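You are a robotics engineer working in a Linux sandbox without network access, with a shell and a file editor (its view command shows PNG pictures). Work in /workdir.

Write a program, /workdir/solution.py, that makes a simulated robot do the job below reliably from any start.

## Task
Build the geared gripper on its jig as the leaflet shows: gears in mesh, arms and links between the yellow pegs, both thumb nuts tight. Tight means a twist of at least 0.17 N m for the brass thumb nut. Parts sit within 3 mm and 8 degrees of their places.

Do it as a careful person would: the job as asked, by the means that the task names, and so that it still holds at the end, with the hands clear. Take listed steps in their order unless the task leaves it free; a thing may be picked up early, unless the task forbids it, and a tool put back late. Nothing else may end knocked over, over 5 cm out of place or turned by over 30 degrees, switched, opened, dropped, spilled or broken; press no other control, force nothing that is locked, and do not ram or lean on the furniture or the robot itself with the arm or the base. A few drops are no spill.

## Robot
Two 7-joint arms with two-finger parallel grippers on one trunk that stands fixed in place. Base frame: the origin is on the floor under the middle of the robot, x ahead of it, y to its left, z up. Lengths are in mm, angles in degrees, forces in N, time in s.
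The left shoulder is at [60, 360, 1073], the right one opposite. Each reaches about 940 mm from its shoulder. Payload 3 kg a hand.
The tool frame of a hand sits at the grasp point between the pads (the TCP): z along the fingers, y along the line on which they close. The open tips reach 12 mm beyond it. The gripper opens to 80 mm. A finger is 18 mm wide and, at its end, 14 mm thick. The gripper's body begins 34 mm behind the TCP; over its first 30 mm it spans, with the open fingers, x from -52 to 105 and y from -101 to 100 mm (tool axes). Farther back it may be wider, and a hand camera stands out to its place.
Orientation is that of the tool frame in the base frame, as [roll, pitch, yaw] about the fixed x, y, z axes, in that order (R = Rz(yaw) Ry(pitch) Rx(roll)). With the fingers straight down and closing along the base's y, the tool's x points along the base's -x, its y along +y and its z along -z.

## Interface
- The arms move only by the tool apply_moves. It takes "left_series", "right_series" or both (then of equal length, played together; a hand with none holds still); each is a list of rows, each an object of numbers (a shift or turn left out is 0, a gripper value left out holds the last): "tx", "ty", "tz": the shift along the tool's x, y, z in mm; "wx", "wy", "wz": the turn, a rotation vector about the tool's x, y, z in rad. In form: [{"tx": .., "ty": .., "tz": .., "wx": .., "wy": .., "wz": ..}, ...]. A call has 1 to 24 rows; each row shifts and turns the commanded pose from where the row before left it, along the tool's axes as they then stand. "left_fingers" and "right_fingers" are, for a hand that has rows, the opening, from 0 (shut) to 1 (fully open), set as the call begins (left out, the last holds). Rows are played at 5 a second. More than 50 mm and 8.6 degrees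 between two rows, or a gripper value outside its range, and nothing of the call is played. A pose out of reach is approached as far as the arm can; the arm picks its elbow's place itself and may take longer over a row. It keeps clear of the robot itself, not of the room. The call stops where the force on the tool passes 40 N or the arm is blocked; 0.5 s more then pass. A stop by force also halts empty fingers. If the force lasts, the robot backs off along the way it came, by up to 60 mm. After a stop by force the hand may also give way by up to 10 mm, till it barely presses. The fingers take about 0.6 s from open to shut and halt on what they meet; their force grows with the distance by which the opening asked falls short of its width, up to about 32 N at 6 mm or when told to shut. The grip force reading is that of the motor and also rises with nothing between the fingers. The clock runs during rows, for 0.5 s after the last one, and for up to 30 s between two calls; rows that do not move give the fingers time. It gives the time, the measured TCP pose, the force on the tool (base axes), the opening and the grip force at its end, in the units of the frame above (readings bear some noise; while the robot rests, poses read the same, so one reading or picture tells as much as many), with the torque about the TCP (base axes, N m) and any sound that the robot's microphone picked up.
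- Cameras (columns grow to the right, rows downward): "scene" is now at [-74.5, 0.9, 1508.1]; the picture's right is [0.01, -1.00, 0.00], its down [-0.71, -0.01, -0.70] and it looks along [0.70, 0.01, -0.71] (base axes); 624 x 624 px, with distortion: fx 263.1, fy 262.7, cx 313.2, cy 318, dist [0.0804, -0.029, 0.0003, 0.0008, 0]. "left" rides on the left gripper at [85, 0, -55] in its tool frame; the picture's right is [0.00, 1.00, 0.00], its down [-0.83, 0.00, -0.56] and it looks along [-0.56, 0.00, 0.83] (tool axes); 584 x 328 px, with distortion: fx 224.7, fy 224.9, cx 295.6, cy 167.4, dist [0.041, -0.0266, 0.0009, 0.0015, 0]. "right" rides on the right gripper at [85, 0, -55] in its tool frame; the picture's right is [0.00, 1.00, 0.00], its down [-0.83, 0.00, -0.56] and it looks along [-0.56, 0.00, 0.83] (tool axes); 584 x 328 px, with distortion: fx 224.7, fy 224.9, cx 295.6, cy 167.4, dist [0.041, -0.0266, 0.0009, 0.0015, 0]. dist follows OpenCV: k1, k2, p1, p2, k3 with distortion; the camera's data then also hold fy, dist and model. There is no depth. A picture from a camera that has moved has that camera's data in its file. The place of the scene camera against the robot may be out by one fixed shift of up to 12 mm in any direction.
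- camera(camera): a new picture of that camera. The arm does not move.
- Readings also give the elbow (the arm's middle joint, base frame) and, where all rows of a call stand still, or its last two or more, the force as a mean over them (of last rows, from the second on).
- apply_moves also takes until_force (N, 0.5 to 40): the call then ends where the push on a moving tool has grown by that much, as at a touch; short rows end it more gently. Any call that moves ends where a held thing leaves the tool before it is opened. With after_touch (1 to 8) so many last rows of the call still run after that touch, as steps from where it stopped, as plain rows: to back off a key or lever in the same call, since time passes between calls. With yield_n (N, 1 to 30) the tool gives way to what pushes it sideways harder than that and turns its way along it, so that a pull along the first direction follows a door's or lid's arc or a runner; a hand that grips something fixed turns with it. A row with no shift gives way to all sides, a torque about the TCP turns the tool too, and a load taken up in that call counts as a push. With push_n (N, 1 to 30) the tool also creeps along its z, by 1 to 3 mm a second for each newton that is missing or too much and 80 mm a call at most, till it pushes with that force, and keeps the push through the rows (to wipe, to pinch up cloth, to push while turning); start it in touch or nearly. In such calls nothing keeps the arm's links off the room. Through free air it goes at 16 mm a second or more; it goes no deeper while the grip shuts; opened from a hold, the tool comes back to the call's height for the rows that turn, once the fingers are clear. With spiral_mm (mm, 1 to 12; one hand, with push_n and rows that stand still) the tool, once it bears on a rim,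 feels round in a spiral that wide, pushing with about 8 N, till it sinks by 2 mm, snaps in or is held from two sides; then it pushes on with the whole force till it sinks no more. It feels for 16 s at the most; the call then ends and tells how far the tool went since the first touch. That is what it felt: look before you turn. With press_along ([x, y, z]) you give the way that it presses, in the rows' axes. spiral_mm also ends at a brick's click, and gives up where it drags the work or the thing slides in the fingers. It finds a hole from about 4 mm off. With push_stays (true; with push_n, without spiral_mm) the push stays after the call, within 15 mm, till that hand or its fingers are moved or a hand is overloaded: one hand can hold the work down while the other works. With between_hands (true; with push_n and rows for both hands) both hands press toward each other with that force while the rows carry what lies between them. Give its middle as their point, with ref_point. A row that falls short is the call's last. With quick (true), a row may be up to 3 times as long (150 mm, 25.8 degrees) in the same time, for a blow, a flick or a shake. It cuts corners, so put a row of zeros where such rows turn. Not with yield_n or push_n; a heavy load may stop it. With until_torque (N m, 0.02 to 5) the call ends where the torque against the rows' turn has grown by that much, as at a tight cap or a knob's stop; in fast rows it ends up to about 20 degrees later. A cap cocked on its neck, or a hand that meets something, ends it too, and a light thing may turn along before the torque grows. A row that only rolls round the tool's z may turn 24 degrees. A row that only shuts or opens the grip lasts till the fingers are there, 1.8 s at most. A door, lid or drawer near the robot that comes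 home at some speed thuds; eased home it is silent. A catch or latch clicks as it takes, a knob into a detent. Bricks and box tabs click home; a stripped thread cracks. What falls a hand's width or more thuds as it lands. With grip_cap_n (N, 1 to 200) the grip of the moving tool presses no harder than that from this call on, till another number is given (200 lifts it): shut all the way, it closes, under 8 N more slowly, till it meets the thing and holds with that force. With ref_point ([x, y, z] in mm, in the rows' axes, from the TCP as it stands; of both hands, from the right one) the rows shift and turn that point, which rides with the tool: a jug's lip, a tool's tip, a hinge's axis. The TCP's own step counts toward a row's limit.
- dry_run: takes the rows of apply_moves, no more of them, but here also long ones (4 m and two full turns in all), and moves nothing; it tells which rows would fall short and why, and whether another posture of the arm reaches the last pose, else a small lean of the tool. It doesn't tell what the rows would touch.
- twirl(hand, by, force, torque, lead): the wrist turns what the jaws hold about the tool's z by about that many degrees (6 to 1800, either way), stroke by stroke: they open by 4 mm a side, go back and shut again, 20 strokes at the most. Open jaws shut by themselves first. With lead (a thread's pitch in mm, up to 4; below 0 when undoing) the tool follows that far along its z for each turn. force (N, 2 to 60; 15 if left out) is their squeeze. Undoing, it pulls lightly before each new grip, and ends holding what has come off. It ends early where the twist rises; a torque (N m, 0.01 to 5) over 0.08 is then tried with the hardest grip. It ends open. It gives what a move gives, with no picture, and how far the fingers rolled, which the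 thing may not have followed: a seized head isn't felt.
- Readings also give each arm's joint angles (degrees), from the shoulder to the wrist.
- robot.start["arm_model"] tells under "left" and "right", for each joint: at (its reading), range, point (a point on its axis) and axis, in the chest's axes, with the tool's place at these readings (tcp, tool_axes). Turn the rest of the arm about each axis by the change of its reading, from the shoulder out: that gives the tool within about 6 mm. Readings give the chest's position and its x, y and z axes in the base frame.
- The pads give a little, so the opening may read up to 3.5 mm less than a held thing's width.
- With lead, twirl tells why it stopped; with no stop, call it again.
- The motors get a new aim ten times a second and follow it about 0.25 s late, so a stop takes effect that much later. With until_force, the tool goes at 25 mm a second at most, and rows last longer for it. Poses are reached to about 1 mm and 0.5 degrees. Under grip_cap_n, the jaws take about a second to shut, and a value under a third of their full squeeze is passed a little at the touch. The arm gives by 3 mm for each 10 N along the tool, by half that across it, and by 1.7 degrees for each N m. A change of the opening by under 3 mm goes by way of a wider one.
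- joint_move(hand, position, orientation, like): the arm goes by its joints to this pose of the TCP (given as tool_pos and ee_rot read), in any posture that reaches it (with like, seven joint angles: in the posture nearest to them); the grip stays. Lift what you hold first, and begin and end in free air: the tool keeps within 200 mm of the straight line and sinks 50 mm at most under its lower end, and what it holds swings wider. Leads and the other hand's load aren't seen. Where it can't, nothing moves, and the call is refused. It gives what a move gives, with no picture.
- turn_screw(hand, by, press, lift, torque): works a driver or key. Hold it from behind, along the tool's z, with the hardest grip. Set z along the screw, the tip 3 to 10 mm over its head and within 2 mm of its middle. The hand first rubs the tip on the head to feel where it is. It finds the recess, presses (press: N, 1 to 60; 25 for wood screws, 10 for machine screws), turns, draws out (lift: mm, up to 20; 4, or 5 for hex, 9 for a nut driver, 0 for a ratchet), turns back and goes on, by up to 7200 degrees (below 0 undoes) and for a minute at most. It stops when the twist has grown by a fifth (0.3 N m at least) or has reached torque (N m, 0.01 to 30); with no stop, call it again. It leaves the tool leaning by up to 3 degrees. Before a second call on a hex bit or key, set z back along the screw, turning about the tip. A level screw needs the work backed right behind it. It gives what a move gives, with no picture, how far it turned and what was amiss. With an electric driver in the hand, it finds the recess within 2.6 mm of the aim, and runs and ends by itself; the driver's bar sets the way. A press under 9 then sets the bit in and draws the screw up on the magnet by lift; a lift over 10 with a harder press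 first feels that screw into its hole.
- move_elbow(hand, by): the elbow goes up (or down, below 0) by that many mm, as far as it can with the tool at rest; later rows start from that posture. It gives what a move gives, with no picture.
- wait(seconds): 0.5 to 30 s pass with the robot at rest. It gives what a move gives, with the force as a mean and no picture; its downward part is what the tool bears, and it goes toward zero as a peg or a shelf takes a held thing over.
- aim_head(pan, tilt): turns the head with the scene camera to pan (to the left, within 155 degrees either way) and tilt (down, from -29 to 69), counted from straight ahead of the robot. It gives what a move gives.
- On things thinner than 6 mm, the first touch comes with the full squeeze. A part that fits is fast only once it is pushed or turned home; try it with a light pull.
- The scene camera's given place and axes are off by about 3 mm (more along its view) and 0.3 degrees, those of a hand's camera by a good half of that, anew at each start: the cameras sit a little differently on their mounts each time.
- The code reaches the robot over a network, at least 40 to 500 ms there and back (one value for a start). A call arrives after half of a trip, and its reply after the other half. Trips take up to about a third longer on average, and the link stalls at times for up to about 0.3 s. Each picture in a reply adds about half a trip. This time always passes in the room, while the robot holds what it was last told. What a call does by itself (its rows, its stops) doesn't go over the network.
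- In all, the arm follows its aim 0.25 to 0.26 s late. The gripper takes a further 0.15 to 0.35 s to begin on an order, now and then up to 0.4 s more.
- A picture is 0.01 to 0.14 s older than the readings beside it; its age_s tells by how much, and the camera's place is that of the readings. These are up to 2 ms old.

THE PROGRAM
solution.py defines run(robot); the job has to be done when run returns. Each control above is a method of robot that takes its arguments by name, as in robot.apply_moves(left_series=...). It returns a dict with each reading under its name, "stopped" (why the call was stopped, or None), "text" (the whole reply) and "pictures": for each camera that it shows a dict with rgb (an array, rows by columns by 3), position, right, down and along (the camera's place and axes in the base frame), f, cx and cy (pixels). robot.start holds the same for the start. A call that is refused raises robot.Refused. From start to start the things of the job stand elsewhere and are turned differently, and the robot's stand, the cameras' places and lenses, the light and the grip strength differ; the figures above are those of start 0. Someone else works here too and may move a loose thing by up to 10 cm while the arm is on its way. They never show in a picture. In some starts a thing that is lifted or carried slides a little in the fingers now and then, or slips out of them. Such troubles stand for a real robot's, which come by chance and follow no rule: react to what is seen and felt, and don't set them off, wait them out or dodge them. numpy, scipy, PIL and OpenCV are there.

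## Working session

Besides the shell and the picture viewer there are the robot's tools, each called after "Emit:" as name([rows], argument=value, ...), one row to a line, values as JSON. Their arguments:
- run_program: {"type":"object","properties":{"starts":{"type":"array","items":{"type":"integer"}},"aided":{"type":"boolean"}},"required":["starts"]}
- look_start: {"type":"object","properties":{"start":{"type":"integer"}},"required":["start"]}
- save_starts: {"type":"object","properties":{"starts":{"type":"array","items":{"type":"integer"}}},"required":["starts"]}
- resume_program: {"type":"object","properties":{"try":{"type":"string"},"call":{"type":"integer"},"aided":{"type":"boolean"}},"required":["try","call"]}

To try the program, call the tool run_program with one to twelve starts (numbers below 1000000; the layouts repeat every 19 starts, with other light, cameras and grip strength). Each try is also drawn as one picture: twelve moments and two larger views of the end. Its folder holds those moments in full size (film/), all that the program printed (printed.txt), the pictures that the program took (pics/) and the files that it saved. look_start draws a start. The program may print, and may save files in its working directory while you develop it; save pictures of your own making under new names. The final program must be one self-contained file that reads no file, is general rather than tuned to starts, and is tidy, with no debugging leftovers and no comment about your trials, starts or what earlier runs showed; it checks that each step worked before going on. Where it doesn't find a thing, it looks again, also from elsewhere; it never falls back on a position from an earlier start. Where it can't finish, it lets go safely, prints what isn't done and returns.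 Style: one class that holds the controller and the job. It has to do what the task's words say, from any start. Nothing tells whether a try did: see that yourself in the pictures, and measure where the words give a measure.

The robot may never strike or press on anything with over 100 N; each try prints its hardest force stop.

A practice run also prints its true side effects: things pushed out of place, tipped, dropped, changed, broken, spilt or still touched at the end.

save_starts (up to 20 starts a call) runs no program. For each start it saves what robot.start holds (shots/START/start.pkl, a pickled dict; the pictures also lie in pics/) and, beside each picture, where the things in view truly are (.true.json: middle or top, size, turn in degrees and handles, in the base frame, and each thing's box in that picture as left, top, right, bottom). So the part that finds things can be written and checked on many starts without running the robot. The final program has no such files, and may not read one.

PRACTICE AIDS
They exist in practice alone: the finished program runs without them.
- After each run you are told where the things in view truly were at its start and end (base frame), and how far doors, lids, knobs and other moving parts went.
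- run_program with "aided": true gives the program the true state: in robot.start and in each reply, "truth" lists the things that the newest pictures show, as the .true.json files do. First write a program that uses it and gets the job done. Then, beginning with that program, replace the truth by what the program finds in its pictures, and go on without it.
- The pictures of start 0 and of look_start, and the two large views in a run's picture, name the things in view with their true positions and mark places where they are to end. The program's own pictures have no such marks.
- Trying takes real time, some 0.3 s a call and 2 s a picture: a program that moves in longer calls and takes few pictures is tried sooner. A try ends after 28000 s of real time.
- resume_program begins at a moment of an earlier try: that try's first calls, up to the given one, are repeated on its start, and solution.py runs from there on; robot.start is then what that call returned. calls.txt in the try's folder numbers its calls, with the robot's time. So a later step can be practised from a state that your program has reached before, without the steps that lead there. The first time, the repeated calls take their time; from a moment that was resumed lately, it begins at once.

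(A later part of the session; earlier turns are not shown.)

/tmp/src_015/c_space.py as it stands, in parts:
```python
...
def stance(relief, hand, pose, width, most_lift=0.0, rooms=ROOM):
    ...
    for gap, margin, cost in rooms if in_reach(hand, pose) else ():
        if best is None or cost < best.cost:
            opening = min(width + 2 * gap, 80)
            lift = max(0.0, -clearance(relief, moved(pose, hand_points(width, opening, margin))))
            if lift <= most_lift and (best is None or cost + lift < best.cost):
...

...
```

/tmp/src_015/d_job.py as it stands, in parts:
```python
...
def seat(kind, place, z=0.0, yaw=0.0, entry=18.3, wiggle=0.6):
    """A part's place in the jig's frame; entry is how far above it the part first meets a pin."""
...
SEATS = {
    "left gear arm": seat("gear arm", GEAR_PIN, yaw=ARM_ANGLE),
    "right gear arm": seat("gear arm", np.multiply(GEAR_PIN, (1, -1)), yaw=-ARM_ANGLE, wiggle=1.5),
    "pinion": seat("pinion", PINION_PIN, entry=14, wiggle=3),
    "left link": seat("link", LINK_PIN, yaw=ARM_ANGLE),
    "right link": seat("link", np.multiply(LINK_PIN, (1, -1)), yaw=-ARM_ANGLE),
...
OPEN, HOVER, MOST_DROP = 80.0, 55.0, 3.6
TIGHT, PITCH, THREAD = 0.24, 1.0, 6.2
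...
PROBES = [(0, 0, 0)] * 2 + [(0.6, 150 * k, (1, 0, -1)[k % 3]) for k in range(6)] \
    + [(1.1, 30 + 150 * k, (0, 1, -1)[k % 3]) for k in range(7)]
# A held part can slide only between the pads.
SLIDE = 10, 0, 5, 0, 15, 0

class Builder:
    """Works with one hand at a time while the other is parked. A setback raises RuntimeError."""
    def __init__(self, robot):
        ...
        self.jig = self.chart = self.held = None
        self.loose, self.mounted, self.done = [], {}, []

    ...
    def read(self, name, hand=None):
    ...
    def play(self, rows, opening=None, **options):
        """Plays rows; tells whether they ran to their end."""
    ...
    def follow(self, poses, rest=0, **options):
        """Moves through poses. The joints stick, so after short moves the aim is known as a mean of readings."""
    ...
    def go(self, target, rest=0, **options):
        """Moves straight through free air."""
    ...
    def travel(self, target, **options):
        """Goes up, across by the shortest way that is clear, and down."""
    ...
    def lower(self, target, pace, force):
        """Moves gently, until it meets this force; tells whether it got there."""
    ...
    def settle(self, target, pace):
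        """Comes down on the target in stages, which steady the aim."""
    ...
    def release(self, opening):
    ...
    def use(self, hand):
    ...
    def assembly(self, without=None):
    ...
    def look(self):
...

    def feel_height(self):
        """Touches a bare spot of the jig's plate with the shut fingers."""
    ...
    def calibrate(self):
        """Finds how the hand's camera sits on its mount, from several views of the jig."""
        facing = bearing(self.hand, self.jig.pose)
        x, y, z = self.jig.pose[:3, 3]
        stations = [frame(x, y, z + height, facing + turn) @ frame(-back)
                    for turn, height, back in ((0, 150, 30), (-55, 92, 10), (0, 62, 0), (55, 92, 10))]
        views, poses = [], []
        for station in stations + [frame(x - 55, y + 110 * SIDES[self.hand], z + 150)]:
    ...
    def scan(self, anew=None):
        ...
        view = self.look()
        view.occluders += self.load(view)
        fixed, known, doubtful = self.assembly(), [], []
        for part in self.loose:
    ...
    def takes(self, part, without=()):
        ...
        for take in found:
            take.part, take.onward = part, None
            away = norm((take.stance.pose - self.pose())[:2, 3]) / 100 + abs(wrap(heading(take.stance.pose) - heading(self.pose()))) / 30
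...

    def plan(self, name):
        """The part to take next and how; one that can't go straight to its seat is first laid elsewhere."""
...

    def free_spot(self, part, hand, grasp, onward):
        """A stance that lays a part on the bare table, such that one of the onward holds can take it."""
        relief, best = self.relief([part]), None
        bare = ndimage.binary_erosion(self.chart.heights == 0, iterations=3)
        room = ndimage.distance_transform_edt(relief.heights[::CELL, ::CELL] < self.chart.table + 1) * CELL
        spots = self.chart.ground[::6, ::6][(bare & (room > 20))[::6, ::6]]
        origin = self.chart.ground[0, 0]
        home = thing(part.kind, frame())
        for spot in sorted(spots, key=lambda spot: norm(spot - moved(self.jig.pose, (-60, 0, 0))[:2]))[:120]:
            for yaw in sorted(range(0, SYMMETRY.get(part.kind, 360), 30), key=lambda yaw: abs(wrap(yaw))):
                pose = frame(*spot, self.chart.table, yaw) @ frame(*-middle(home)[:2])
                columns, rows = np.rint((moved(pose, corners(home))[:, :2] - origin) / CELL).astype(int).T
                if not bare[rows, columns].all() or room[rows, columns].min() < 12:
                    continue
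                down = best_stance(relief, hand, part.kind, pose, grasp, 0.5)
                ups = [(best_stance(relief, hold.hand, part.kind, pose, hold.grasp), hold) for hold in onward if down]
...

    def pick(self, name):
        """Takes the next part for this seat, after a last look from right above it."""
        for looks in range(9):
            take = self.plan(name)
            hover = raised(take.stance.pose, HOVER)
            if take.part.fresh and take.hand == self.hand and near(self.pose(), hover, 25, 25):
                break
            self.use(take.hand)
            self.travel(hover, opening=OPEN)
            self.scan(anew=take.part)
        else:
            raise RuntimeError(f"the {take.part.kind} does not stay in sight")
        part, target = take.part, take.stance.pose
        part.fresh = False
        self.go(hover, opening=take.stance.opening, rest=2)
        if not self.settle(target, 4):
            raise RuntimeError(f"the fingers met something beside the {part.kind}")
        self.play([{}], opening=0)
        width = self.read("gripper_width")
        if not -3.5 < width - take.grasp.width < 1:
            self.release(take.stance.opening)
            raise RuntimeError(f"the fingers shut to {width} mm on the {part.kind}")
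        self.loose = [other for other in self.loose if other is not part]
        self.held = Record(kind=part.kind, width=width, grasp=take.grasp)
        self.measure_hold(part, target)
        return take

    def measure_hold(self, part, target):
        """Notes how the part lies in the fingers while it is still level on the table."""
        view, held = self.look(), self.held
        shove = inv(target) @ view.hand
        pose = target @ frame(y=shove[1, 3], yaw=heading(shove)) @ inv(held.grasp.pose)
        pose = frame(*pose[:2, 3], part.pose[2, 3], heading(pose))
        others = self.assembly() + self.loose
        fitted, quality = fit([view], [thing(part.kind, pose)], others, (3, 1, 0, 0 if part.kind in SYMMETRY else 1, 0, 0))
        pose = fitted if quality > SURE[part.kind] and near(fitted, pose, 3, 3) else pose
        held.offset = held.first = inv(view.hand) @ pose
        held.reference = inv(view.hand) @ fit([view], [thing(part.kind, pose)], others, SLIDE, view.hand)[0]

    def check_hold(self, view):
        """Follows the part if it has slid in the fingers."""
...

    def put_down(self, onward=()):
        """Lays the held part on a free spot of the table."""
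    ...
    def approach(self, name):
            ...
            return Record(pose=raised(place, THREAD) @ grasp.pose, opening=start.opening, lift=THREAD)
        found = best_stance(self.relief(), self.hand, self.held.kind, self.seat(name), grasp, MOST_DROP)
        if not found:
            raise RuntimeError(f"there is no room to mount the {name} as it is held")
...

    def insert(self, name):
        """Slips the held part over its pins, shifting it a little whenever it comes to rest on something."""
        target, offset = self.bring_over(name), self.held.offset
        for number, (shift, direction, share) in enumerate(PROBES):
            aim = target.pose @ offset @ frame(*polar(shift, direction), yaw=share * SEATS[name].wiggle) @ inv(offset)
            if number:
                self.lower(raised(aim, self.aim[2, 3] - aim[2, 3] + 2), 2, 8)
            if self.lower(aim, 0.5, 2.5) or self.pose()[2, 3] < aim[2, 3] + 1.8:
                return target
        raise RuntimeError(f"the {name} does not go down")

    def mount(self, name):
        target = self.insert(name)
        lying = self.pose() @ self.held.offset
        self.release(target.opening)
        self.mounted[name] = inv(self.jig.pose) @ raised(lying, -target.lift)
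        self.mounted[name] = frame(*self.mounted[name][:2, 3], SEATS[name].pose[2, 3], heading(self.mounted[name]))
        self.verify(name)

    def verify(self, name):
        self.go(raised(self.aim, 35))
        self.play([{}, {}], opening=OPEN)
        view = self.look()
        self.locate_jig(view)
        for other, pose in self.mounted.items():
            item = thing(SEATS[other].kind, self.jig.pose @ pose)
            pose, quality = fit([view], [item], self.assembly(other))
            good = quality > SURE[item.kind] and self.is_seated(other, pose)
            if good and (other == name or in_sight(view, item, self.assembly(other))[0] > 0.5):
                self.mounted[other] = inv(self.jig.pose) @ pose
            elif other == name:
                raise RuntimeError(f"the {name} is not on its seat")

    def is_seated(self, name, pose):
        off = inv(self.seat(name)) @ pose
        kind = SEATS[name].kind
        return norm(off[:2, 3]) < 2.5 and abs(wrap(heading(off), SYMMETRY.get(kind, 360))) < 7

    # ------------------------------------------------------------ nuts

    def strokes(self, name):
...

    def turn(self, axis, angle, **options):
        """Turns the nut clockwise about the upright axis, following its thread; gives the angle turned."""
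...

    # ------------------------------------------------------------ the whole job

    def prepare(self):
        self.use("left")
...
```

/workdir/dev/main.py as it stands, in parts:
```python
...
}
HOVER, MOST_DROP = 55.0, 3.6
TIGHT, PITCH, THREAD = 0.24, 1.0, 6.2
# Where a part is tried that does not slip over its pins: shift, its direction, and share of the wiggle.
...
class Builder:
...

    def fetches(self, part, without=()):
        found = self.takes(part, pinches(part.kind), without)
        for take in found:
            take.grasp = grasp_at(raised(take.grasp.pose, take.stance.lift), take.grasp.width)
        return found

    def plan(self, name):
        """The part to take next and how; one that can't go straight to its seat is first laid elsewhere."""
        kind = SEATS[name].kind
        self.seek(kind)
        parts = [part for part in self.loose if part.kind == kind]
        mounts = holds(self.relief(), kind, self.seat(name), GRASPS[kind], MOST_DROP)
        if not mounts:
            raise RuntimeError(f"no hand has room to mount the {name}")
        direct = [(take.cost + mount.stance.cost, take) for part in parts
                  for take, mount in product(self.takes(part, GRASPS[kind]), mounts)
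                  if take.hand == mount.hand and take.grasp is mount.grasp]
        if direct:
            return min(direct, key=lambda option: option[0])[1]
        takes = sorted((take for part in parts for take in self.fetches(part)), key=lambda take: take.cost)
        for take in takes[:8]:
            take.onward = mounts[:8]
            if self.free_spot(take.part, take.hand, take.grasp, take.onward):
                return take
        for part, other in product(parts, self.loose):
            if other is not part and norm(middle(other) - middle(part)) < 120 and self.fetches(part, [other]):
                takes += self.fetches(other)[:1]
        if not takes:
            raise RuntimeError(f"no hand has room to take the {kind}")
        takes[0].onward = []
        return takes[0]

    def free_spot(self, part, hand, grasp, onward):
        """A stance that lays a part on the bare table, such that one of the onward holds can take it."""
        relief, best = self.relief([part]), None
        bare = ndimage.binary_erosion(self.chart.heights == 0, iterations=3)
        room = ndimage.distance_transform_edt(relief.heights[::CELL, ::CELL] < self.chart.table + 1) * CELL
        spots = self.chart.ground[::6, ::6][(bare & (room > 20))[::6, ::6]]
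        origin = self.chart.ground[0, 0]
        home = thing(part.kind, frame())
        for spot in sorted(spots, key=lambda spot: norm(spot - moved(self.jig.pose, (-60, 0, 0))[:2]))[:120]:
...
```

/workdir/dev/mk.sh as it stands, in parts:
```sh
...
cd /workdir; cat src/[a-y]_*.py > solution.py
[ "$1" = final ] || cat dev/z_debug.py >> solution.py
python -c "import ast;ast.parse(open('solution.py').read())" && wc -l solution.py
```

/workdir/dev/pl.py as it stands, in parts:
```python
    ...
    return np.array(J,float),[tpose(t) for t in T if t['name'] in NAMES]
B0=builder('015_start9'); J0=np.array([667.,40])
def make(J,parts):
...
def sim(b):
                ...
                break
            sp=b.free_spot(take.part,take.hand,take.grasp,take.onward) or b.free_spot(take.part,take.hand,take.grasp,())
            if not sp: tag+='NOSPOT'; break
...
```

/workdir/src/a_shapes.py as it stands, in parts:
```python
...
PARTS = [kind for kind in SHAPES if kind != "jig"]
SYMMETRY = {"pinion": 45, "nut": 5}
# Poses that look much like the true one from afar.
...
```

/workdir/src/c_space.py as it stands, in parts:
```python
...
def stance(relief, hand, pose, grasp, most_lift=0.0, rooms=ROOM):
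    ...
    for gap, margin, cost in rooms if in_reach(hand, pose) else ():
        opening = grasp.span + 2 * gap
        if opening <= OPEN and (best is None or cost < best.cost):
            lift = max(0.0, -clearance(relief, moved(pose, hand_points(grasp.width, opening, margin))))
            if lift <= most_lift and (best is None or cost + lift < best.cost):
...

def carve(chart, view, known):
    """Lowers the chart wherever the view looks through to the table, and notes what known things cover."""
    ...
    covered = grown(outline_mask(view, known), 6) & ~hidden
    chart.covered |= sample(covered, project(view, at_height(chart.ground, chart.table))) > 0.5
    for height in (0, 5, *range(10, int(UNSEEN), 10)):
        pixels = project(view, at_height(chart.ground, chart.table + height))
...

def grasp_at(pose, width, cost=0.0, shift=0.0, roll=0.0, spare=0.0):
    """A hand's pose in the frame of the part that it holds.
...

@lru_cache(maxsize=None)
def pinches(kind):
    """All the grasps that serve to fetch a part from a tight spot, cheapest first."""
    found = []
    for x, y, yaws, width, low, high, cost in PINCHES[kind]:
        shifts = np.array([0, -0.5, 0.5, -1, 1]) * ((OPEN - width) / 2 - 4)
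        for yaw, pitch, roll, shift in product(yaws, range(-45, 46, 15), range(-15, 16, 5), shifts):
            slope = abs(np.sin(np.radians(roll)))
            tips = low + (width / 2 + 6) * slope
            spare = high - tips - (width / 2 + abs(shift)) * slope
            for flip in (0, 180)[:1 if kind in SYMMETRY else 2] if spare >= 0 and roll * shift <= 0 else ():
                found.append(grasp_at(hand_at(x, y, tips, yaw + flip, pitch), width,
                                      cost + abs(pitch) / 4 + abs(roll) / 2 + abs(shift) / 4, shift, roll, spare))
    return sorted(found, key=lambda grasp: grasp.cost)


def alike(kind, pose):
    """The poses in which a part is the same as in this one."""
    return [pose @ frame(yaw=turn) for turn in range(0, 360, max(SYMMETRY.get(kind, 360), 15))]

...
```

```bash
cd /workdir && python - <<'E'
p='src/c_space.py'; s=open(p).read()
def rep(a,b,n=1):
    global s
    assert s.count(a)>=1,a
    s=s.replace(a,b)
rep('''        opening = grasp.span + 2 * gap
        if opening <= OPEN and (best is None or cost < best.cost):
''','''        if best is None or cost < best.cost:
            opening = min(grasp.span + 2 * gap, OPEN)
''')
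rep('''    chart.covered |= sample(covered, project(view, at_height(chart.ground, chart.table))) > 0.5
''','''    beside = grown(paint(known, lambda points: cells(chart, points), chart.heights.shape, lambda *_: 1), 4)
    chart.covered |= beside & (sample(covered, project(view, at_height(chart.ground, chart.table))) > 0.5)
''')
rep('''def carve(chart''','''def cells(chart, points):
    return (points[..., :2] - chart.ground[0, 0]) / CELL


def carve(chart''')
rep('''def grasp_at(''','''def elbow_room(chart, relief, height):
    """A function that tells how far points are from anything higher than this, or zero if off the table."""
    low = relief.heights[::CELL, ::CELL] < chart.table + height
    room = ndimage.distance_transform_edt(low) * CELL * ~grown((chart.heights > 0) & ~chart.covered, 3)
    return lambda points: sample(room, cells(chart, points), 0, cv2.INTER_NEAREST)


def grasp_at(''')
rep('''def alike(kind''','''# Where a fingertip can press on a part to draw it along: place, height, and how far beside that it may be.
PRESSES = {"gear arm": (5, 0, 8, (0, 12)), "link": (20, 0, 8, (0, 6)), "pinion": (0, 0, 8, (15,)),
           "left jaw": (34, -11, 8, (0, 6)), "right jaw": (34, 11, 8, (0, 6)), "cover": (0, 0, 8, (0, 20)),
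           "nut": (0, 0, 15, (0, 7, 11))}


def presses(kind):
    """Poses of the wide open hand that have one fingertip on the part, cheapest first."""
    x, y, top, asides = PRESSES[kind]
    return sorted((grasp_at(hand_at(x, y, top - 1, yaw, pitch), OPEN, abs(pitch) / 4 + aside / 4, side * (47 + aside))
                   for yaw, pitch, aside, side in product(range(0, SYMMETRY.get(kind, 360), 15), range(-30, 31, 15),
                                                          asides, (1, -1))), key=lambda grasp: grasp.cost)


def alike(kind''')
open(p,'w').write(s)

p='src/d_job.py'; s=open(p).read()
rep("take.part, take.onward = part, None","take.part, take.onward, take.drag = part, None, None")
rep('''    def plan(self, name):''','''    def drags(self, part):
        """The best ways to draw a part into the open under one fingertip."""
        relief, found = self.relief([part]), []
        room, skin_points = elbow_room(self.chart, relief, 45), hand_points(OPEN, OPEN, 0.5)
        for take in self.takes(part, presses(part.kind))[:4]:
            best = room(middle(part)[None])[0] + 15
            for direction in range(0, 360, 15):
                for distance in range(5, 111, 5):
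                    step = frame(*polar(distance, direction))
                    if min(clearance(relief, moved(step @ take.stance.pose, skin_points)),
                           clearance(relief, moved(raised(step, 1), corners(part)))) < 0:
                        break
                    gain = min(room(moved(step, [middle(part)]))[0], 110) - distance / 20
                    if gain > best and room(moved(step, corners(part))).all():
                        best, take.drag = gain, step
            take.cost += DRAG_COST
            found += [take] * (take.drag is not None)
        return found

    def plan(self, name):''')
rep('''        takes = sorted((take for part in parts for take in self.fetches(part)), key=lambda take: take.cost)
        for take in takes[:8]:
            take.onward = mounts[:8]
            if self.free_spot(take.part, take.hand, take.grasp, take.onward):
                return take
''','''        takes = [take for part in parts for take in self.fetches(part)]
        if all(take.cost > DRAG_COST for take in takes):
            takes += [take for part in parts for take in self.drags(part)]
        takes.sort(key=lambda take: take.cost)
        for take in takes[:8]:
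            take.onward = mounts[:8]
            if take.drag is not None or self.free_spot(take.part, take.hand, take.grasp, take.onward):
                return take
''')
a=s.index('    def free_spot('); b=s.index('                down = best_stance')
s=s[:a]+'''    def free_spot(self, part, hand, grasp, onward):
        """A stance that lays a part on the bare table, such that one of the onward holds can take it."""
        relief, best = self.relief([part]), None
        room, home = elbow_room(self.chart, relief, 1), thing(part.kind, frame())
        spots = self.chart.ground[::6, ::6].reshape(-1, 2)
        handy = moved(self.jig.pose, (-60, 0, 0))[:2]
        for spot in sorted(spots[room(spots) > 20], key=lambda spot: norm(spot - handy))[:120]:
            for yaw in sorted(range(0, SYMMETRY.get(part.kind, 360), 30), key=lambda yaw: abs(wrap(yaw))):
                pose = frame(*spot, self.chart.table, yaw) @ frame(*-middle(home)[:2])
                if room(moved(pose, corners(home))).min() < 12:
                    continue
'''+s[b:]
rep("HOVER, MOST_DROP = 55.0, 3.6\nTIGHT, PITCH, THREAD = 0.24, 1.0, 6.2","HOVER, MOST_DROP, DRAG_COST = 55.0, 3.6, 9.0\nTIGHT, PITCH, THREAD = 0.26, 1.0, 6.2")
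rep('''# A held part can slide only between the pads.
SLIDE = 10, 0, 5, 0, 15, 0''','''# A held part may sink, or pivot about the pads.
SLIDE, PADS = (0, 0, 5, 0, 15, 0), frame(z=-PAD)''')
a=s.index('    def pick('); b=s.index('    def put_down(')
s=s[:a]+'''    def pick(self, name):
        """Takes the next part for this seat, or draws it into the open, after a last look from right above it."""
        for _ in range(9):
            take = self.plan(name)
            hover = raised(take.stance.pose, HOVER)
            if take.part.fresh and take.hand == self.hand and near(self.pose(), hover, 25, 25):
                take.part.fresh = False
                self.go(hover, opening=take.stance.opening, rest=2)
                (self.grip if take.drag is None else self.drag)(take)
                return take
            self.use(take.hand)
            self.travel(hover, opening=OPEN)
            self.scan(anew=take.part)
        raise RuntimeError(f"the {take.part.kind} does not stay in sight")

    def drag(self, take):
        target = take.stance.pose
        if not self.settle(raised(target, 4), 4) or self.lower(raised(target, -3), 0.5, 3):
            raise RuntimeError(f"the finger does not come to rest on the {take.part.kind}")
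        self.follow(way(self.hand, self.aim, take.drag @ self.aim, 5), push_n=4)
        self.go(raised(self.aim, HOVER), rest=2)
        take.part.pose = take.drag @ take.part.pose
        self.scan(anew=take.part)

    def grip(self, take):
        part = take.part
        if not self.settle(take.stance.pose, 4):
            raise RuntimeError(f"the fingers met something beside the {part.kind}")
        self.play([{}], opening=0)
        width = self.read("gripper_width")
        if not -3.5 < width - take.grasp.width < 1.5:
            self.release(take.stance.opening)
            raise RuntimeError(f"the fingers shut to {width} mm on the {part.kind}")
        self.loose = [other for other in self.loose if other is not part]
        self.held = Record(kind=part.kind, width=width, grasp=take.grasp)
        self.measure_hold(take.stance.pose)

    def measure_hold(self, target):
        """Notes how the part lies in the fingers while it still rests where it was."""
        view, held, others = self.look(), self.held, self.assembly() + self.loose
        shove = inv(target) @ view.hand
        pose = target @ frame(y=shove[1, 3], yaw=heading(shove)) @ inv(held.grasp.pose)
        freedom = 3, 1, 0, 0 if held.kind in SYMMETRY else 1, 0, 0
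        fitted, quality = fit([view], [thing(held.kind, pose)], others, freedom)
        pose = fitted if quality > SURE[held.kind] and near(fitted, pose, 3, 3) else pose
        held.offset = held.first = inv(view.hand) @ pose
        held.reference = inv(view.hand) @ fit([view], [thing(held.kind, pose)], others, SLIDE, view.hand @ PADS)[0]

    def check_hold(self, view):
        """Follows the part if it has slid in the fingers."""
        held, others = self.held, self.assembly() + self.loose
        expected = view.hand @ held.offset @ inv(held.first) @ held.reference
        pose, quality = fit([view], [thing(held.kind, expected)], others, SLIDE, view.hand @ PADS, (6, 3, 2))
        slid = inv(view.hand) @ pose @ inv(held.reference) @ held.first
        if quality > 0.7 * SURE[held.kind] and not near(slid, held.offset, 1.3, 2.5):
            held.offset = slid

'''+s[b:]
rep("self.seat(name), grasp, MOST_DROP)\n        if not found","self.seat(name), grasp, MOST_DROP + 1.5)\n        if not found")
a=s.index('    def insert('); b=s.index('    def is_seated(')
s=s[:a]+'''    def insert(self, name):
        """Slips the held part over its pins, shifting it a little whenever it comes to rest on something."""
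        target, offset = self.bring_over(name), self.held.offset
        centre, deepest, probes = target.pose @ offset, self.aim[2, 3] - 2, list(PROBES)
        while probes:
            shift, direction, share = probes.pop(0)
            aim = centre @ frame(*polar(shift, direction), yaw=share * SEATS[name].wiggle) @ inv(offset)
            if self.state["stopped"]:
                self.lower(raised(aim, self.aim[2, 3] - aim[2, 3] + 2), 2, 8)
            if self.lower(aim, 0.5, 3.5) or self.pose()[2, 3] < aim[2, 3] + 1.8:
                return target
            if self.pose()[2, 3] < deepest - 1.2:
                deepest, probes = self.pose()[2, 3], PROBES[1:]
                centre[:2, 3] = (self.pose() @ offset)[:2, 3]
        raise RuntimeError(f"the {name} does not go down")

    def mount(self, name):
        target = self.insert(name)
        if SEATS[name].kind == "nut":
            self.held, self.mounted[name], self.turns[name] = None, SEATS[name].pose, 0.0
            self.lower(raised(self.aim, -1.5), 1, 10)
        else:
            lying = inv(self.jig.pose) @ self.pose() @ self.held.offset
            self.release(target.opening)
            self.mounted[name] = frame(*lying[:2, 3], SEATS[name].pose[2, 3], heading(lying))

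    def verify(self, name):
        """Sees that the part is on its seat, if need be from elsewhere, and notes how the mounted parts lie."""
        self.go(raised(self.aim, 35))
        self.play([{}, {}], opening=OPEN)
        for turn in (None, 0, 50, -50):
            if turn is not None:
                self.travel(self.station(turn, 90, 10))
            view = self.look()
            self.locate_jig(view)
            seated = {other: self.find_seated(view, other) for other in self.mounted}
            self.mounted.update({other: pose for other, pose in seated.items()
                                 if pose is not None and SEATS[other].kind not in ("cover", "nut")})
            if seated[name] is not None:
                return
        del self.mounted[name]
        raise RuntimeError(f"the {name} is not on its seat")

    def find_seated(self, view, name):
        """A mounted part's pose in the jig's frame, if the view shows it on its seat."""
        item, others = thing(SEATS[name].kind, self.jig.pose @ self.mounted[name]), self.assembly(name)
        pose, quality = fit([view], [item], others)
        off = inv(self.seat(name)) @ pose
        if quality > SURE[item.kind] and in_sight(view, item, others)[0] > 0.5 \\
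                and norm(off[:2, 3]) < 2.5 and abs(wrap(heading(off), SYMMETRY.get(item.kind, 360))) < 7:
            return inv(self.jig.pose) @ pose
        return None

'''+s[s.index('    # ------------------------------------------------------------ nuts'):]
a=s.index('    def turn(self'); b=s.index('    # ------------------------------------------------------------ the whole job')
s=s[:a]+'''    def turn(self, name, hub, angle, **options):
        """Turns the nut clockwise about the upright axis through hub, following its thread."""
        start, steps = self.aim, np.linspace(0, angle, int(np.ceil(angle / 6)) + 1)
        ended = self.follow([frame(*hub, -PITCH * step / 360, -step) @ frame(*-hub) @ start for step in steps], **options)
        self.turns[name] += (swing(self.hand, start) - swing(self.hand, self.pose())) / 360
        return ended

    def screw_down(self, name):
        """Spins the nut down stroke by stroke, then tightens it in small steps while reading the twist."""
        gripped, snug = self.read("gripper_width") < GRASPS["nut"][0].width + 1, False
        for _ in range(16):
            if not gripped:
                self.regrip(name)
            strokes, hub, twists = self.strokes(name), self.aim[:2, 3], []
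            end = swing(self.hand, strokes[-1].pose)
            snug = snug or not self.turn(name, hub, swing(self.hand, self.aim) - end - 20, until_torque=0.1)
            while snug and swing(self.hand, self.aim) > end + 4 and max(twists, default=0) < TIGHT:
                self.turn(name, hub, 3.5)
                twists.append(self.read("wrist_torque")[2])
                snug = len(twists) < 8 or np.mean(twists[-3:]) > 0.05
            self.release(strokes[0].opening)
            gripped = False
            if max(twists, default=0) >= TIGHT and self.turns[name] > THREAD / PITCH - 1.2:
                print(f"{name}: tight with {max(twists):.2f} N m after {self.turns[name]:.1f} turns")
                return
        raise RuntimeError(f"the {name} does not get tight")

    def regrip(self, name):
        """Swings the open hand back round the nut and grips it again."""
        start = self.strokes(name)[0]
        if norm((start.pose - self.aim)[:3, 3]) > 15:
            self.travel(raised(start.pose, 40), opening=start.opening)
        else:
            back = swing(self.hand, start.pose) - swing(self.hand, self.aim)
            self.follow([self.aim @ frame(yaw=turn) for turn in np.linspace(0, back, int(back / 23) + 2)], rest=1)
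        self.locate_jig(self.look(), without=name)
        strokes = self.strokes(name)
        target = raised(strokes[0].pose, max(option.lift for option in strokes) - strokes[0].lift + 0.8)
        if not all([self.lower(target, 2, 8), self.lower(target, 2, 8)]):
            raise RuntimeError(f"the fingers met something beside the {name}")
        self.play([{}], opening=0)
        if self.read("gripper_width") < GRASPS["nut"][0].width - 4:
            del self.mounted[name]
            raise RuntimeError(f"the {name} is not on its stud")

'''+s[b:]
rep('''    def feel_height(self):''','''    def station(self, turn, height, back):
        """A pose from which the hand's camera looks at the jig."""
        facing = bearing(self.hand, self.jig.pose) + turn
        return drawn_in(self.hand, frame(*self.jig.pose[:2, 3], self.jig.pose[2, 3] + height, facing) @ frame(-back))

    def feel_height(self):''')
rep('''        facing = bearing(self.hand, self.jig.pose)
        x, y, z = self.jig.pose[:3, 3]
        stations = [frame(x, y, z + height, facing + turn) @ frame(-back)
                    for turn, height, back in ((0, 150, 30), (-55, 92, 10), (0, 62, 0), (55, 92, 10))]
''','''        x, y, z = self.jig.pose[:3, 3]
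        stations = [self.station(*where) for where in ((0, 150, 30), (-55, 92, 10), (0, 62, 0), (55, 92, 10))]
''')
rep('''        view.occluders += self.load(view)
        fixed,''','''        if in_sight(view, self.jig)[0] > 0.6 and fit([view], self.assembly(), self.load(view), spans=[3])[1] < 0.3:
            self.locate_jig(view)
        view.occluders += self.load(view)
        fixed,''')
rep("self.loose, self.mounted, self.done = [], {}, []","self.loose, self.mounted, self.turns, self.done = [], {}, {}, []")
a=s.index('    def prepare(self):')
s=s[:a]+'''    def get_ready(self, hand):
        self.use(hand)
        if not self.chart:
            self.find_jig()
            self.feel_height()
        else:
            self.travel(self.station(0, 150, 30))
        self.calibrate()
        self.survey()

    def place(self, name):
        for _ in range(6):
            if name not in self.mounted:
                take = self.pick(name)
                if take.onward is None:
                    self.mount(name)
                elif self.held:
                    self.put_down(take.onward)
        if name not in self.mounted:
            raise RuntimeError(f"no grip on the {name} suits its seat")
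        if SEATS[name].kind == "nut" and name not in self.done:
            self.screw_down(name)
        else:
            self.verify(name)
        self.done.append(name)

    def let_go(self):
        """Gets the hand empty and up in free air."""
        if not self.held:
            self.release(self.read("gripper_width") + 6)
        self.go(raised(self.aim, max(0, self.chart.table + 85 - self.aim[2, 3]) if self.chart else 60))
        if self.held:
            self.put_down()

    def recover(self):
        self.let_go()
        if self.chart:
            self.go(raised(self.aim, 40), opening=OPEN, rest=2)
            self.scan()

    def persist(self, step, *arguments, tries=6):
        """Does a step, anew after each setback; tells whether it worked."""
        for attempt in range(tries):
            try:
                if attempt:
                    self.recover()
                step(*arguments)
                return True
            except (RuntimeError, self.robot.Refused) as setback:
                print(setback)
        return False

    def build(self):
        self.use("left")
        if all(self.persist(self.get_ready, hand, tries=3) for hand in SIDES):
            all(self.persist(self.place, name) for name in SEATS)
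        self.persist(self.let_go, tries=2)
        self.persist(self.park, tries=2)
        missing = [name for name in SEATS if name not in self.done]
        print("not done: " + ", ".join(missing) if missing else "the gripper is built")


def run(robot):
    Builder(robot).build()
'''
open(p,'w').write(s)

p='dev/z_debug.py'; s=open(p).read()
rep("_wrap('twist', after=lambda s, r: _log('twist %.3f' % r))\n","_wrap('drag', before=lambda s, t: _log('drag', t.part.kind, _vec(t.drag)))\n")
rep("_log('turn %.0f' % r, 'z","_log('turn %.2f' % s.turns[a[0]], 'z")
rep("after=lambda s, r, name: _log('verified', name, _vec(inv(SEATS[name].pose) @ s.mounted[name])), fitlog=True)","after=lambda s, r, name: _log('verified', name, _vec(inv(SEATS[name].pose) @ s.mounted[name])))\n_wrap('find_seated', fitlog=True)")
rep("'direct' if r.onward is None else 'VIA TABLE'","'direct' if r.onward is None else 'VIA TABLE' if r.drag is None else 'DRAG'")
open(p,'w').write(s)
p='dev/pl.py'; s=open(p).read()
rep("            sp=b.free_spot(","            if take.drag is not None:\n                b.loose.append(thing(take.part.kind,take.drag@take.part.pose)); tag+='DRAG%s'%take.drag[:2,3].round(); continue\n            sp=b.free_spot(")
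rep("B0=builder('015_start9');","B0=builder('015_start9'); rechart(B0,'015_start9');")
open(p,'w').write(s)
open('dev/load.py','a').write('''
def rechart(b,run,upto=10**6):
    b.chart=make_chart(thing('jig',frame(*(b.chart.ground[0,0]+(340,640)),b.chart.table+JIG_HEIGHT)))
    for n,s in dbg(run).items():
        if 10<n<=upto and (n>22 and s['hand']=='left' or n>46):
            v=dview(s)
            if v.held is None: carve(b.chart,v,[v.jig,*v.mounted.values(),*v.loose])
''')
E
cd dev; time python pl.py
```

```text
0 [717. -60.] r3 l5 r2 r2 r2 r1 r7 l5 l1s29 l2s29
1 [667.  40.] r3 l4 l1 l2 r2 r1 r6{right jaw w13 o28 p0 r-10}>r1 l5 l1s29 l8s29
2 [667.  40.] r3 l4 r4 r2 r2 r2 r1{right jaw w13 o25 p0 r0}>r1 l2 l1s29 l4s29
3 [717. -60.] r3 r3 r6{pinion w12 o20 p-15 r-0}>r1 r2 r3 r1 r4{right jaw w13 o26 p0 r-5}>r1 l2 l1s29 l1s29
4 [767.  90.] l4 l1{gear arm w13 o25 p0 r0}>l3 r4 l2 l4{link w13 o19 p0 r0}>l5 r2{left jaw w13 o25 p0 r0}>l2 r5{right jaw w22 o34 p15 r-0}>l2 l8 l1s29 l10{nut w80 o80 p0 r0}DRAG[-101.  -27.]l1s29
5 [667. -10.] r3 l2{gear arm w45 o57 p0 r0}>l3 r5 r2 r2 r1 r7{right jaw w22 o80 p0 r0}>r1 l2 l1s29 FAIL[no hand has room to take the nut [([839.0, 243.0], -106)]]
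6 [667. -10.] r3 l4 l1 l2 r5{link w13 o55 p0 r0}>l2 r2 r1{right jaw w13 o25 p0 r0}>r1 l2 l1s29 l2s29
7 [717. -10.] r3 l4 l1 l2 r2 r10{left jaw w80 o80 p0 r0}DRAG[14. 53.]r1 r1{right jaw w15 o27 p0 r0}>l2 l4 l1s29 l11{nut w25 o54 p15 r0}>l1s29
8 [667. -10.] r3 l4 l1 l2 l2 r2{left jaw w13 o25 p0 r0}>l2 r3{right jaw w22 o30 p0 r0}>r1 l4 l1s29 l1s29
9 [667.  40.] r3 l4 r12{pinion w12 o80 p0 r5}>r1 r2 r8{link w13 o17 p0 r0}>r2 r4{left jaw w22 o35 p0 r-5}>r1 r1{right jaw w22 o34 p0 r0}>r1 l6 l1s29 l7{nut w25 o80 p0 r0}>l1s29
10 [717. -60.] r3 l5 r4 r2 r2 l2 r6 r4 l2s29 l1s29
11 [717. -10.] l4 l3 l1 l2 r5{link w13 o55 p0 r0}>r2 r1 r8 l4 l1s29 l1s29
12 [667. -10.] r3 l4 FAIL[no hand has room to take the pinion [([811.0, -266.0], 59)]] l2 l2 l1 r4{right jaw w13 o19 p0 r0}>r1 l2 l1s29 l1s29
13 [717. -60.] r3 l5 r2{pinion w12 o24 p0 r0}>r1 r2 r2 r1 r1{right jaw w13 o25 p0 r0}>r1 l9{cover w59 o80 p-15 r0}>l1 l1s29 l7{nut w25 o80 p0 r0}>l1s29
14 [667. -60.] r3 r3 l8 r2 r2 r1 r7 l2 l1s29 l7{nut w25 o37 p-15 r0}>l1s29
15 [667. -10.] r3 l4 l1 l2 l2 l1 r2{right jaw w13 o25 p0 r0}>r1 l2 l1s29 l1s29
16 [667. -60.] r3 r3 r8 r2 r2 r1 r5{right jaw w13 o25 p-15 r0}>r1 r2 l2s29 l4{nut w25 o37 p-15 r0}>l1s29
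17 [667. -60.] r3 r3 r1 r2 r2 r1{left jaw w13 o25 p0 r0}>r1 r7 r1 l2s29 l1s29
18 [667. -10.] r3 l4 l1 l2 l2 r2{left jaw w13 o25 p0 r0}>l2 l6{right jaw w22 o36 p0 r10}>l1 l1 l1s29 l6{nut w25 o33 p15 r-0}>l1s29
real	0m44.453s
user	0m57.388s
sys	0m14.629s
```

```bash
cd /workdir/dev && cat > pl2.py <<'E'
from pl import *
for i,kind,pos in ((12,'pinion',(811,-266)),(5,'nut',(839,243)),(9,'pinion',(800,-221))):
    J,P=layout(i); part=[p for p in P if norm(middle(p)[:2]-pos)<5][0]
    b=make(J,[part]); r=b.relief([part])
    T=b.takes(part,presses(kind)); print(i,len(T),[(round(t.cost,1),t.stance.pose[:3,3].round().tolist()) for t in T[:4]], len(b.drags(part)))
    res=[]
    for g in presses(kind):
        for tw in alike(kind,part.pose):
            H=tw@g.pose@g.skew
            if any(in_reach(h,H) for h in SIDES):
                pts=moved(H,hand_points(80,80,0.5)); c,rr=np.rint(pts[:,:2]-r.origin).astype(int).T
                d=pts[:,2]-r.heights[rr,c]; 
                res.append(((d<0).sum(),g.cost,Rotation.from_matrix(H[:3,:3]).as_euler('xyz',degrees=True).round().tolist(),(H[:3,3]-(*J,740)).round().tolist(),(pts[d.argmin()]-(*J,740)).round().tolist()))
    for x in sorted(res)[:5]: print('   ',x)
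h=r.heights-740
def H(x,y): c,rr=np.rint(np.array([x,y])+J-r.origin).astype(int); return int(h[rr,c])
for x in range(224,40,-16): print(x,[H(x,y) for y in range(290,400,10)],[H(x,-y) for y in range(200,340,10)])
E
python pl2.py
```

```text
12 1 [(4.8, [749.0, -265.0, 759.0])] 1Traceback (most recent call last):
  File "/workdir/dev/pl2.py", line 12, in <module>
    d=pts[:,2]-r.heights[rr,c];
               ~~~~~~~~~^^^^^^
IndexError: index 680 is out of bounds for axis 1 with size 680
```

```bash
cd /workdir/dev && sed -i 's/d=pts\[:,2\]-r.heights\[rr,c\]/d=pts[:,2]-r.heights[rr,c.clip(0,679)]/' pl2.py && python pl2.py
```

```text
12 1 [(4.8, [749.0, -265.0, 759.0])] 1
    (np.int64(0), 3.75, [0.0, 0.0, -91.0], [82.0, -255.0, 19.0], [122.0, -246.0, 6.0])
    (np.int64(16), 7.5, [0.0, -15.0, 44.0], [99.0, -214.0, 20.0], [144.0, -199.0, 72.0])
    (np.int64(19), 11.25, [0.0, -30.0, 29.0], [109.0, -205.0, 20.0], [143.0, -209.0, 81.0])
    (np.int64(36), 3.75, [0.0, 0.0, 59.0], [91.0, -224.0, 19.0], [145.0, -218.0, 66.0])
    (np.int64(42), 3.75, [0.0, 0.0, -76.0], [84.0, -271.0, 19.0], [176.0, -213.0, 66.0])
5 0 [] 0
    (np.int64(25), 10.25, [0.0, -30.0, -46.0], [126.0, 217.0, 27.0], [160.0, 211.0, 88.0])
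    (np.int64(26), 9.25, [0.0, -30.0, -46.0], [129.0, 220.0, 27.0], [163.0, 214.0, 88.0])
    (np.int64(32), 7.5, [0.0, -30.0, -46.0], [134.0, 225.0, 27.0], [162.0, 213.0, 88.0])
    (np.int64(70), 6.5, [-0.0, 15.0, 89.0], [114.0, 257.0, 27.0], [218.0, 285.0, 51.0])
    (np.int64(71), 6.5, [-0.0, -15.0, -61.0], [120.0, 228.0, 27.0], [220.0, 260.0, 81.0])
9 0 [] 0
    (np.int64(7), 3.75, [0.0, 0.0, -82.0], [72.0, -270.0, 19.0], [59.0, -326.0, 58.0])
    (np.int64(8), 7.5, [-0.0, -15.0, 38.0], [92.0, -214.0, 20.0], [139.0, -204.0, 72.0])
    (np.int64(10), 11.25, [0.0, -30.0, 23.0], [103.0, -206.0, 20.0], [95.0, -322.0, 44.0])
    (np.int64(12), 3.75, [0.0, 0.0, 53.0], [83.0, -224.0, 19.0], [150.0, -214.0, 121.0])
    (np.int64(41), 3.75, [0.0, 0.0, 68.0], [76.0, -238.0, 19.0], [56.0, -351.0, 64.0])
224 [200, 200, 200, 200, 200, 200, 200, 200, 200, 200, 200] [373, 373, 200, 200, 200, 200, 200, 200, 200, 200, 200, 200, 200, 200]
208 [0, 0, 0, 0, 0, 0, 0, 0, 0, 0, 0] [320, 320, 0, 0, 0, 0, 0, 0, 0, 0, 200, 200, 200, 200]
192 [0, 0, 0, 0, 0, 0, 0, 0, 0, 0, 0] [266, 266, 0, 0, 0, 0, 0, 0, 0, 0, 20, 200, 200, 200]
176 [0, 0, 0, 0, 0, 0, 0, 0, 0, 0, 5] [213, 213, 0, 0, 0, 0, 0, 0, 0, 0, 20, 30, 200, 200]
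160 [0, 0, 0, 0, 0, 0, 0, 5, 40, 40, 200] [160, 160, 0, 0, 0, 0, 0, 0, 0, 0, 20, 30, 50, 200]
144 [0, 0, 0, 0, 20, 20, 30, 200, 200, 200, 200] [106, 106, 0, 0, 0, 0, 0, 0, 0, 0, 20, 30, 50, 60]
128 [0, 0, 0, 30, 30, 30, 200, 200, 200, 200, 200] [53, 53, 0, 0, 0, 0, 0, 0, 0, 0, 20, 30, 50, 60]
112 [0, 0, 0, 20, 40, 90, 200, 200, 200, 200, 200] [0, 0, 0, 0, 0, 0, 0, 0, 0, 0, 20, 30, 50, 60]
96 [0, 0, 0, 0, 50, 90, 100, 200, 200, 200, 200] [0, 0, 0, 0, 0, 0, 0, 0, 0, 0, 20, 30, 50, 60]
80 [0, 0, 0, 0, 40, 60, 100, 120, 200, 200, 200] [0, 0, 0, 0, 0, 0, 0, 0, 0, 0, 20, 30, 50, 60]
64 [0, 0, 0, 0, 0, 0, 0, 0, 0, 0, 0] [0, 0, 0, 0, 0, 0, 0, 0, 0, 0, 20, 30, 50, 60]
48 [0, 0, 0, 0, 0, 0, 0, 0, 0, 10, 0] [0, 0, 0, 0, 0, 0, 0, 0, 0, 0, 20, 30, 50, 60]
```

```bash
cd /workdir && python - <<'E'
p='src/c_space.py'; s=open(p).read()
def rep(a,b,n=1):
    global s
    assert s.count(a)>=1,a
    s=s.replace(a,b)
a=s.index('def presses('); b=s.index('def alike(')
s=s[:a]+'''@lru_cache(maxsize=None)
def presses(kind):
    """Poses of the wide open hand that have one fingertip on the part, cheapest first."""
    x, y, top, asides = PRESSES[kind]
    found = []
    for yaw, pitch, roll, aside, side in product(np.arange(0, SYMMETRY.get(kind, 360), 7.5), range(-30, 31, 15),
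                                                 (0, 5)[:1 + (top > 10)], asides, (1, -1)):
        fingertip = hand_at(x, y, top - 1, yaw, pitch) @ frame(-5 * np.sign(pitch), side * aside, -TIP, roll=-side * roll)
        found.append(grasp_at(fingertip @ frame(0, side * (OPEN + FINGER[0][0]) / 2, TIP), OPEN,
                              (abs(pitch) + roll + aside) / 4))
    return sorted(found, key=lambda grasp: grasp.cost)


'''+s[b:]
rep("range(0, 360, max(SYMMETRY.get(kind, 360), 15))","range(0, 360, SYMMETRY.get(kind, 360))")
open(p,'w').write(s)
p='src/a_shapes.py'; s=open(p).read()
rep('SYMMETRY = {"pinion": 45, "nut": 5}','SYMMETRY = {"pinion": 45, "nut": 15}')
open(p,'w').write(s)
p='src/d_job.py'; s=open(p).read()
a=s.index('    def fetches('); b=s.index('    def free_spot(')
s=s[:a]+'''    def fetches(self, part, without=()):
        """The ways to get a part away from where it lies: by a pinch, else by drawing it along."""
        found = self.takes(part, pinches(part.kind), without)
        for take in found:
            take.grasp = grasp_at(raised(take.grasp.pose, take.stance.lift), take.grasp.width)
        if all(take.cost > DRAG_COST for take in found):
            for take in self.takes(part, presses(part.kind), without)[:4]:
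                take.cost, take.drag = take.cost + DRAG_COST, self.way_out(take, without)
                found += [take] * (take.drag is not None)
        return sorted(found, key=lambda take: take.cost)

    def way_out(self, take, without):
        """The shift that best draws a part into the open under a fingertip, or None."""
        part, relief = take.part, self.relief([take.part, *without])
        room, hand = elbow_room(self.chart, relief, 45), moved(take.stance.pose, hand_points(OPEN, OPEN, 0.5))
        best, most = None, room(middle(part)[None])[0] + 15
        for direction in range(0, 360, 15):
            for distance in range(5, 111, 5):
                step = frame(*polar(distance, direction))
                if clearance(relief, moved(step, np.vstack([hand, corners(part) + (0, 0, 1)]))) < 0:
                    break
                gain = min(room(moved(step, [middle(part)]))[0], 110) - distance / 20
                if gain > most and room(moved(step, corners(part))).all():
                    best, most = step, gain
        return best

    def plan(self, name):
        """The part to take next and how; one that can't go straight to its seat is first laid elsewhere."""
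        kind = SEATS[name].kind
        self.seek(kind)
        parts = [part for part in self.loose if part.kind == kind]
        mounts = holds(self.relief(), kind, self.seat(name), GRASPS[kind], MOST_DROP)
        if not mounts:
            raise RuntimeError(f"no hand has room to mount the {name}")
        direct = [(take.cost + mount.stance.cost, take) for part in parts
                  for take, mount in product(self.takes(part, GRASPS[kind]), mounts)
                  if take.hand == mount.hand and take.grasp is mount.grasp]
        if direct:
            return min(direct, key=lambda option: option[0])[1]
        takes = sorted((take for part in parts for take in self.fetches(part)), key=lambda take: take.cost)
        for take in takes[:8]:
            take.onward = mounts[:8]
            if take.drag is not None or self.free_spot(take.part, take.hand, take.grasp, take.onward):
                return take
        for part, other in product(parts, self.loose):
            if not takes and 0 < norm(middle(other) - middle(part)) < 150 and self.fetches(part, [other]):
                takes = self.fetches(other)
        if not takes:
            raise RuntimeError(f"no hand has room to take the {kind}")
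        takes[0].onward = []
        return takes[0]

'''+s[b:]
open(p,'w').write(s)
E
cd dev; time python pl.py 4 5 7 9 12
```

```text
4 [767.  90.] l4 l1{gear arm w13 o25 p0 r0}>l3 r4 l2 l4{link w13 o19 p0 r0}>l5 r2{left jaw w13 o25 p0 r0}>l2 r5{right jaw w22 o34 p15 r-0}>l2 l8 l1s29 l10{nut w80 o80 p0 r0}DRAG[-101.  -27.]l1s29
5 [667. -10.] r3 l2{gear arm w45 o57 p0 r0}>l3 r5 r2 r2 r1 r7{right jaw w22 o80 p0 r0}>r1 l2 l1s29 l25{nut w80 o80 p15 r-5}DRAG[-110.    0.]l1s29
7 [717. -10.] r3 l4 l1 l2 r2 r10{left jaw w80 o80 p0 r0}DRAG[14. 53.]r1 r1{right jaw w15 o27 p0 r0}>l2 l4 l1s29 l11{nut w25 o54 p15 r0}>l1s29
9 [667.  40.] r3 l4 r12{pinion w12 o80 p0 r5}>r1 r2 r8{link w13 o17 p0 r0}>r2 r4{left jaw w22 o35 p0 r-5}>r1 r1{right jaw w22 o34 p0 r0}>r1 l6 l1s29 l7{nut w25 o80 p0 r0}>l1s29
12 [667. -10.] r3 l4 r4{right jaw w13 o19 p0 r0}>r13{pinion w80 o80 p0 r0}DRAG[-70.   0.]r0 r2 r2 l2 r6 l2 l1s29 l1s29
real	0m24.115s
user	0m33.681s
sys	0m3.816s
```

```bash
cd /workdir && python - <<'E'
p='src/d_job.py'; s=open(p).read()
s=s.replace('''        if SEATS[name].kind == "nut" and name not in self.done:
            self.screw_down(name)
        else:
            self.verify(name)
''','''        (self.screw_down if SEATS[name].kind == "nut" else self.verify)(name)
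''')
open(p,'w').write(s)
E
dev/mk.sh; python -m pyflakes solution.py 2>/dev/null | head
```

```text
1507 solution.py
```

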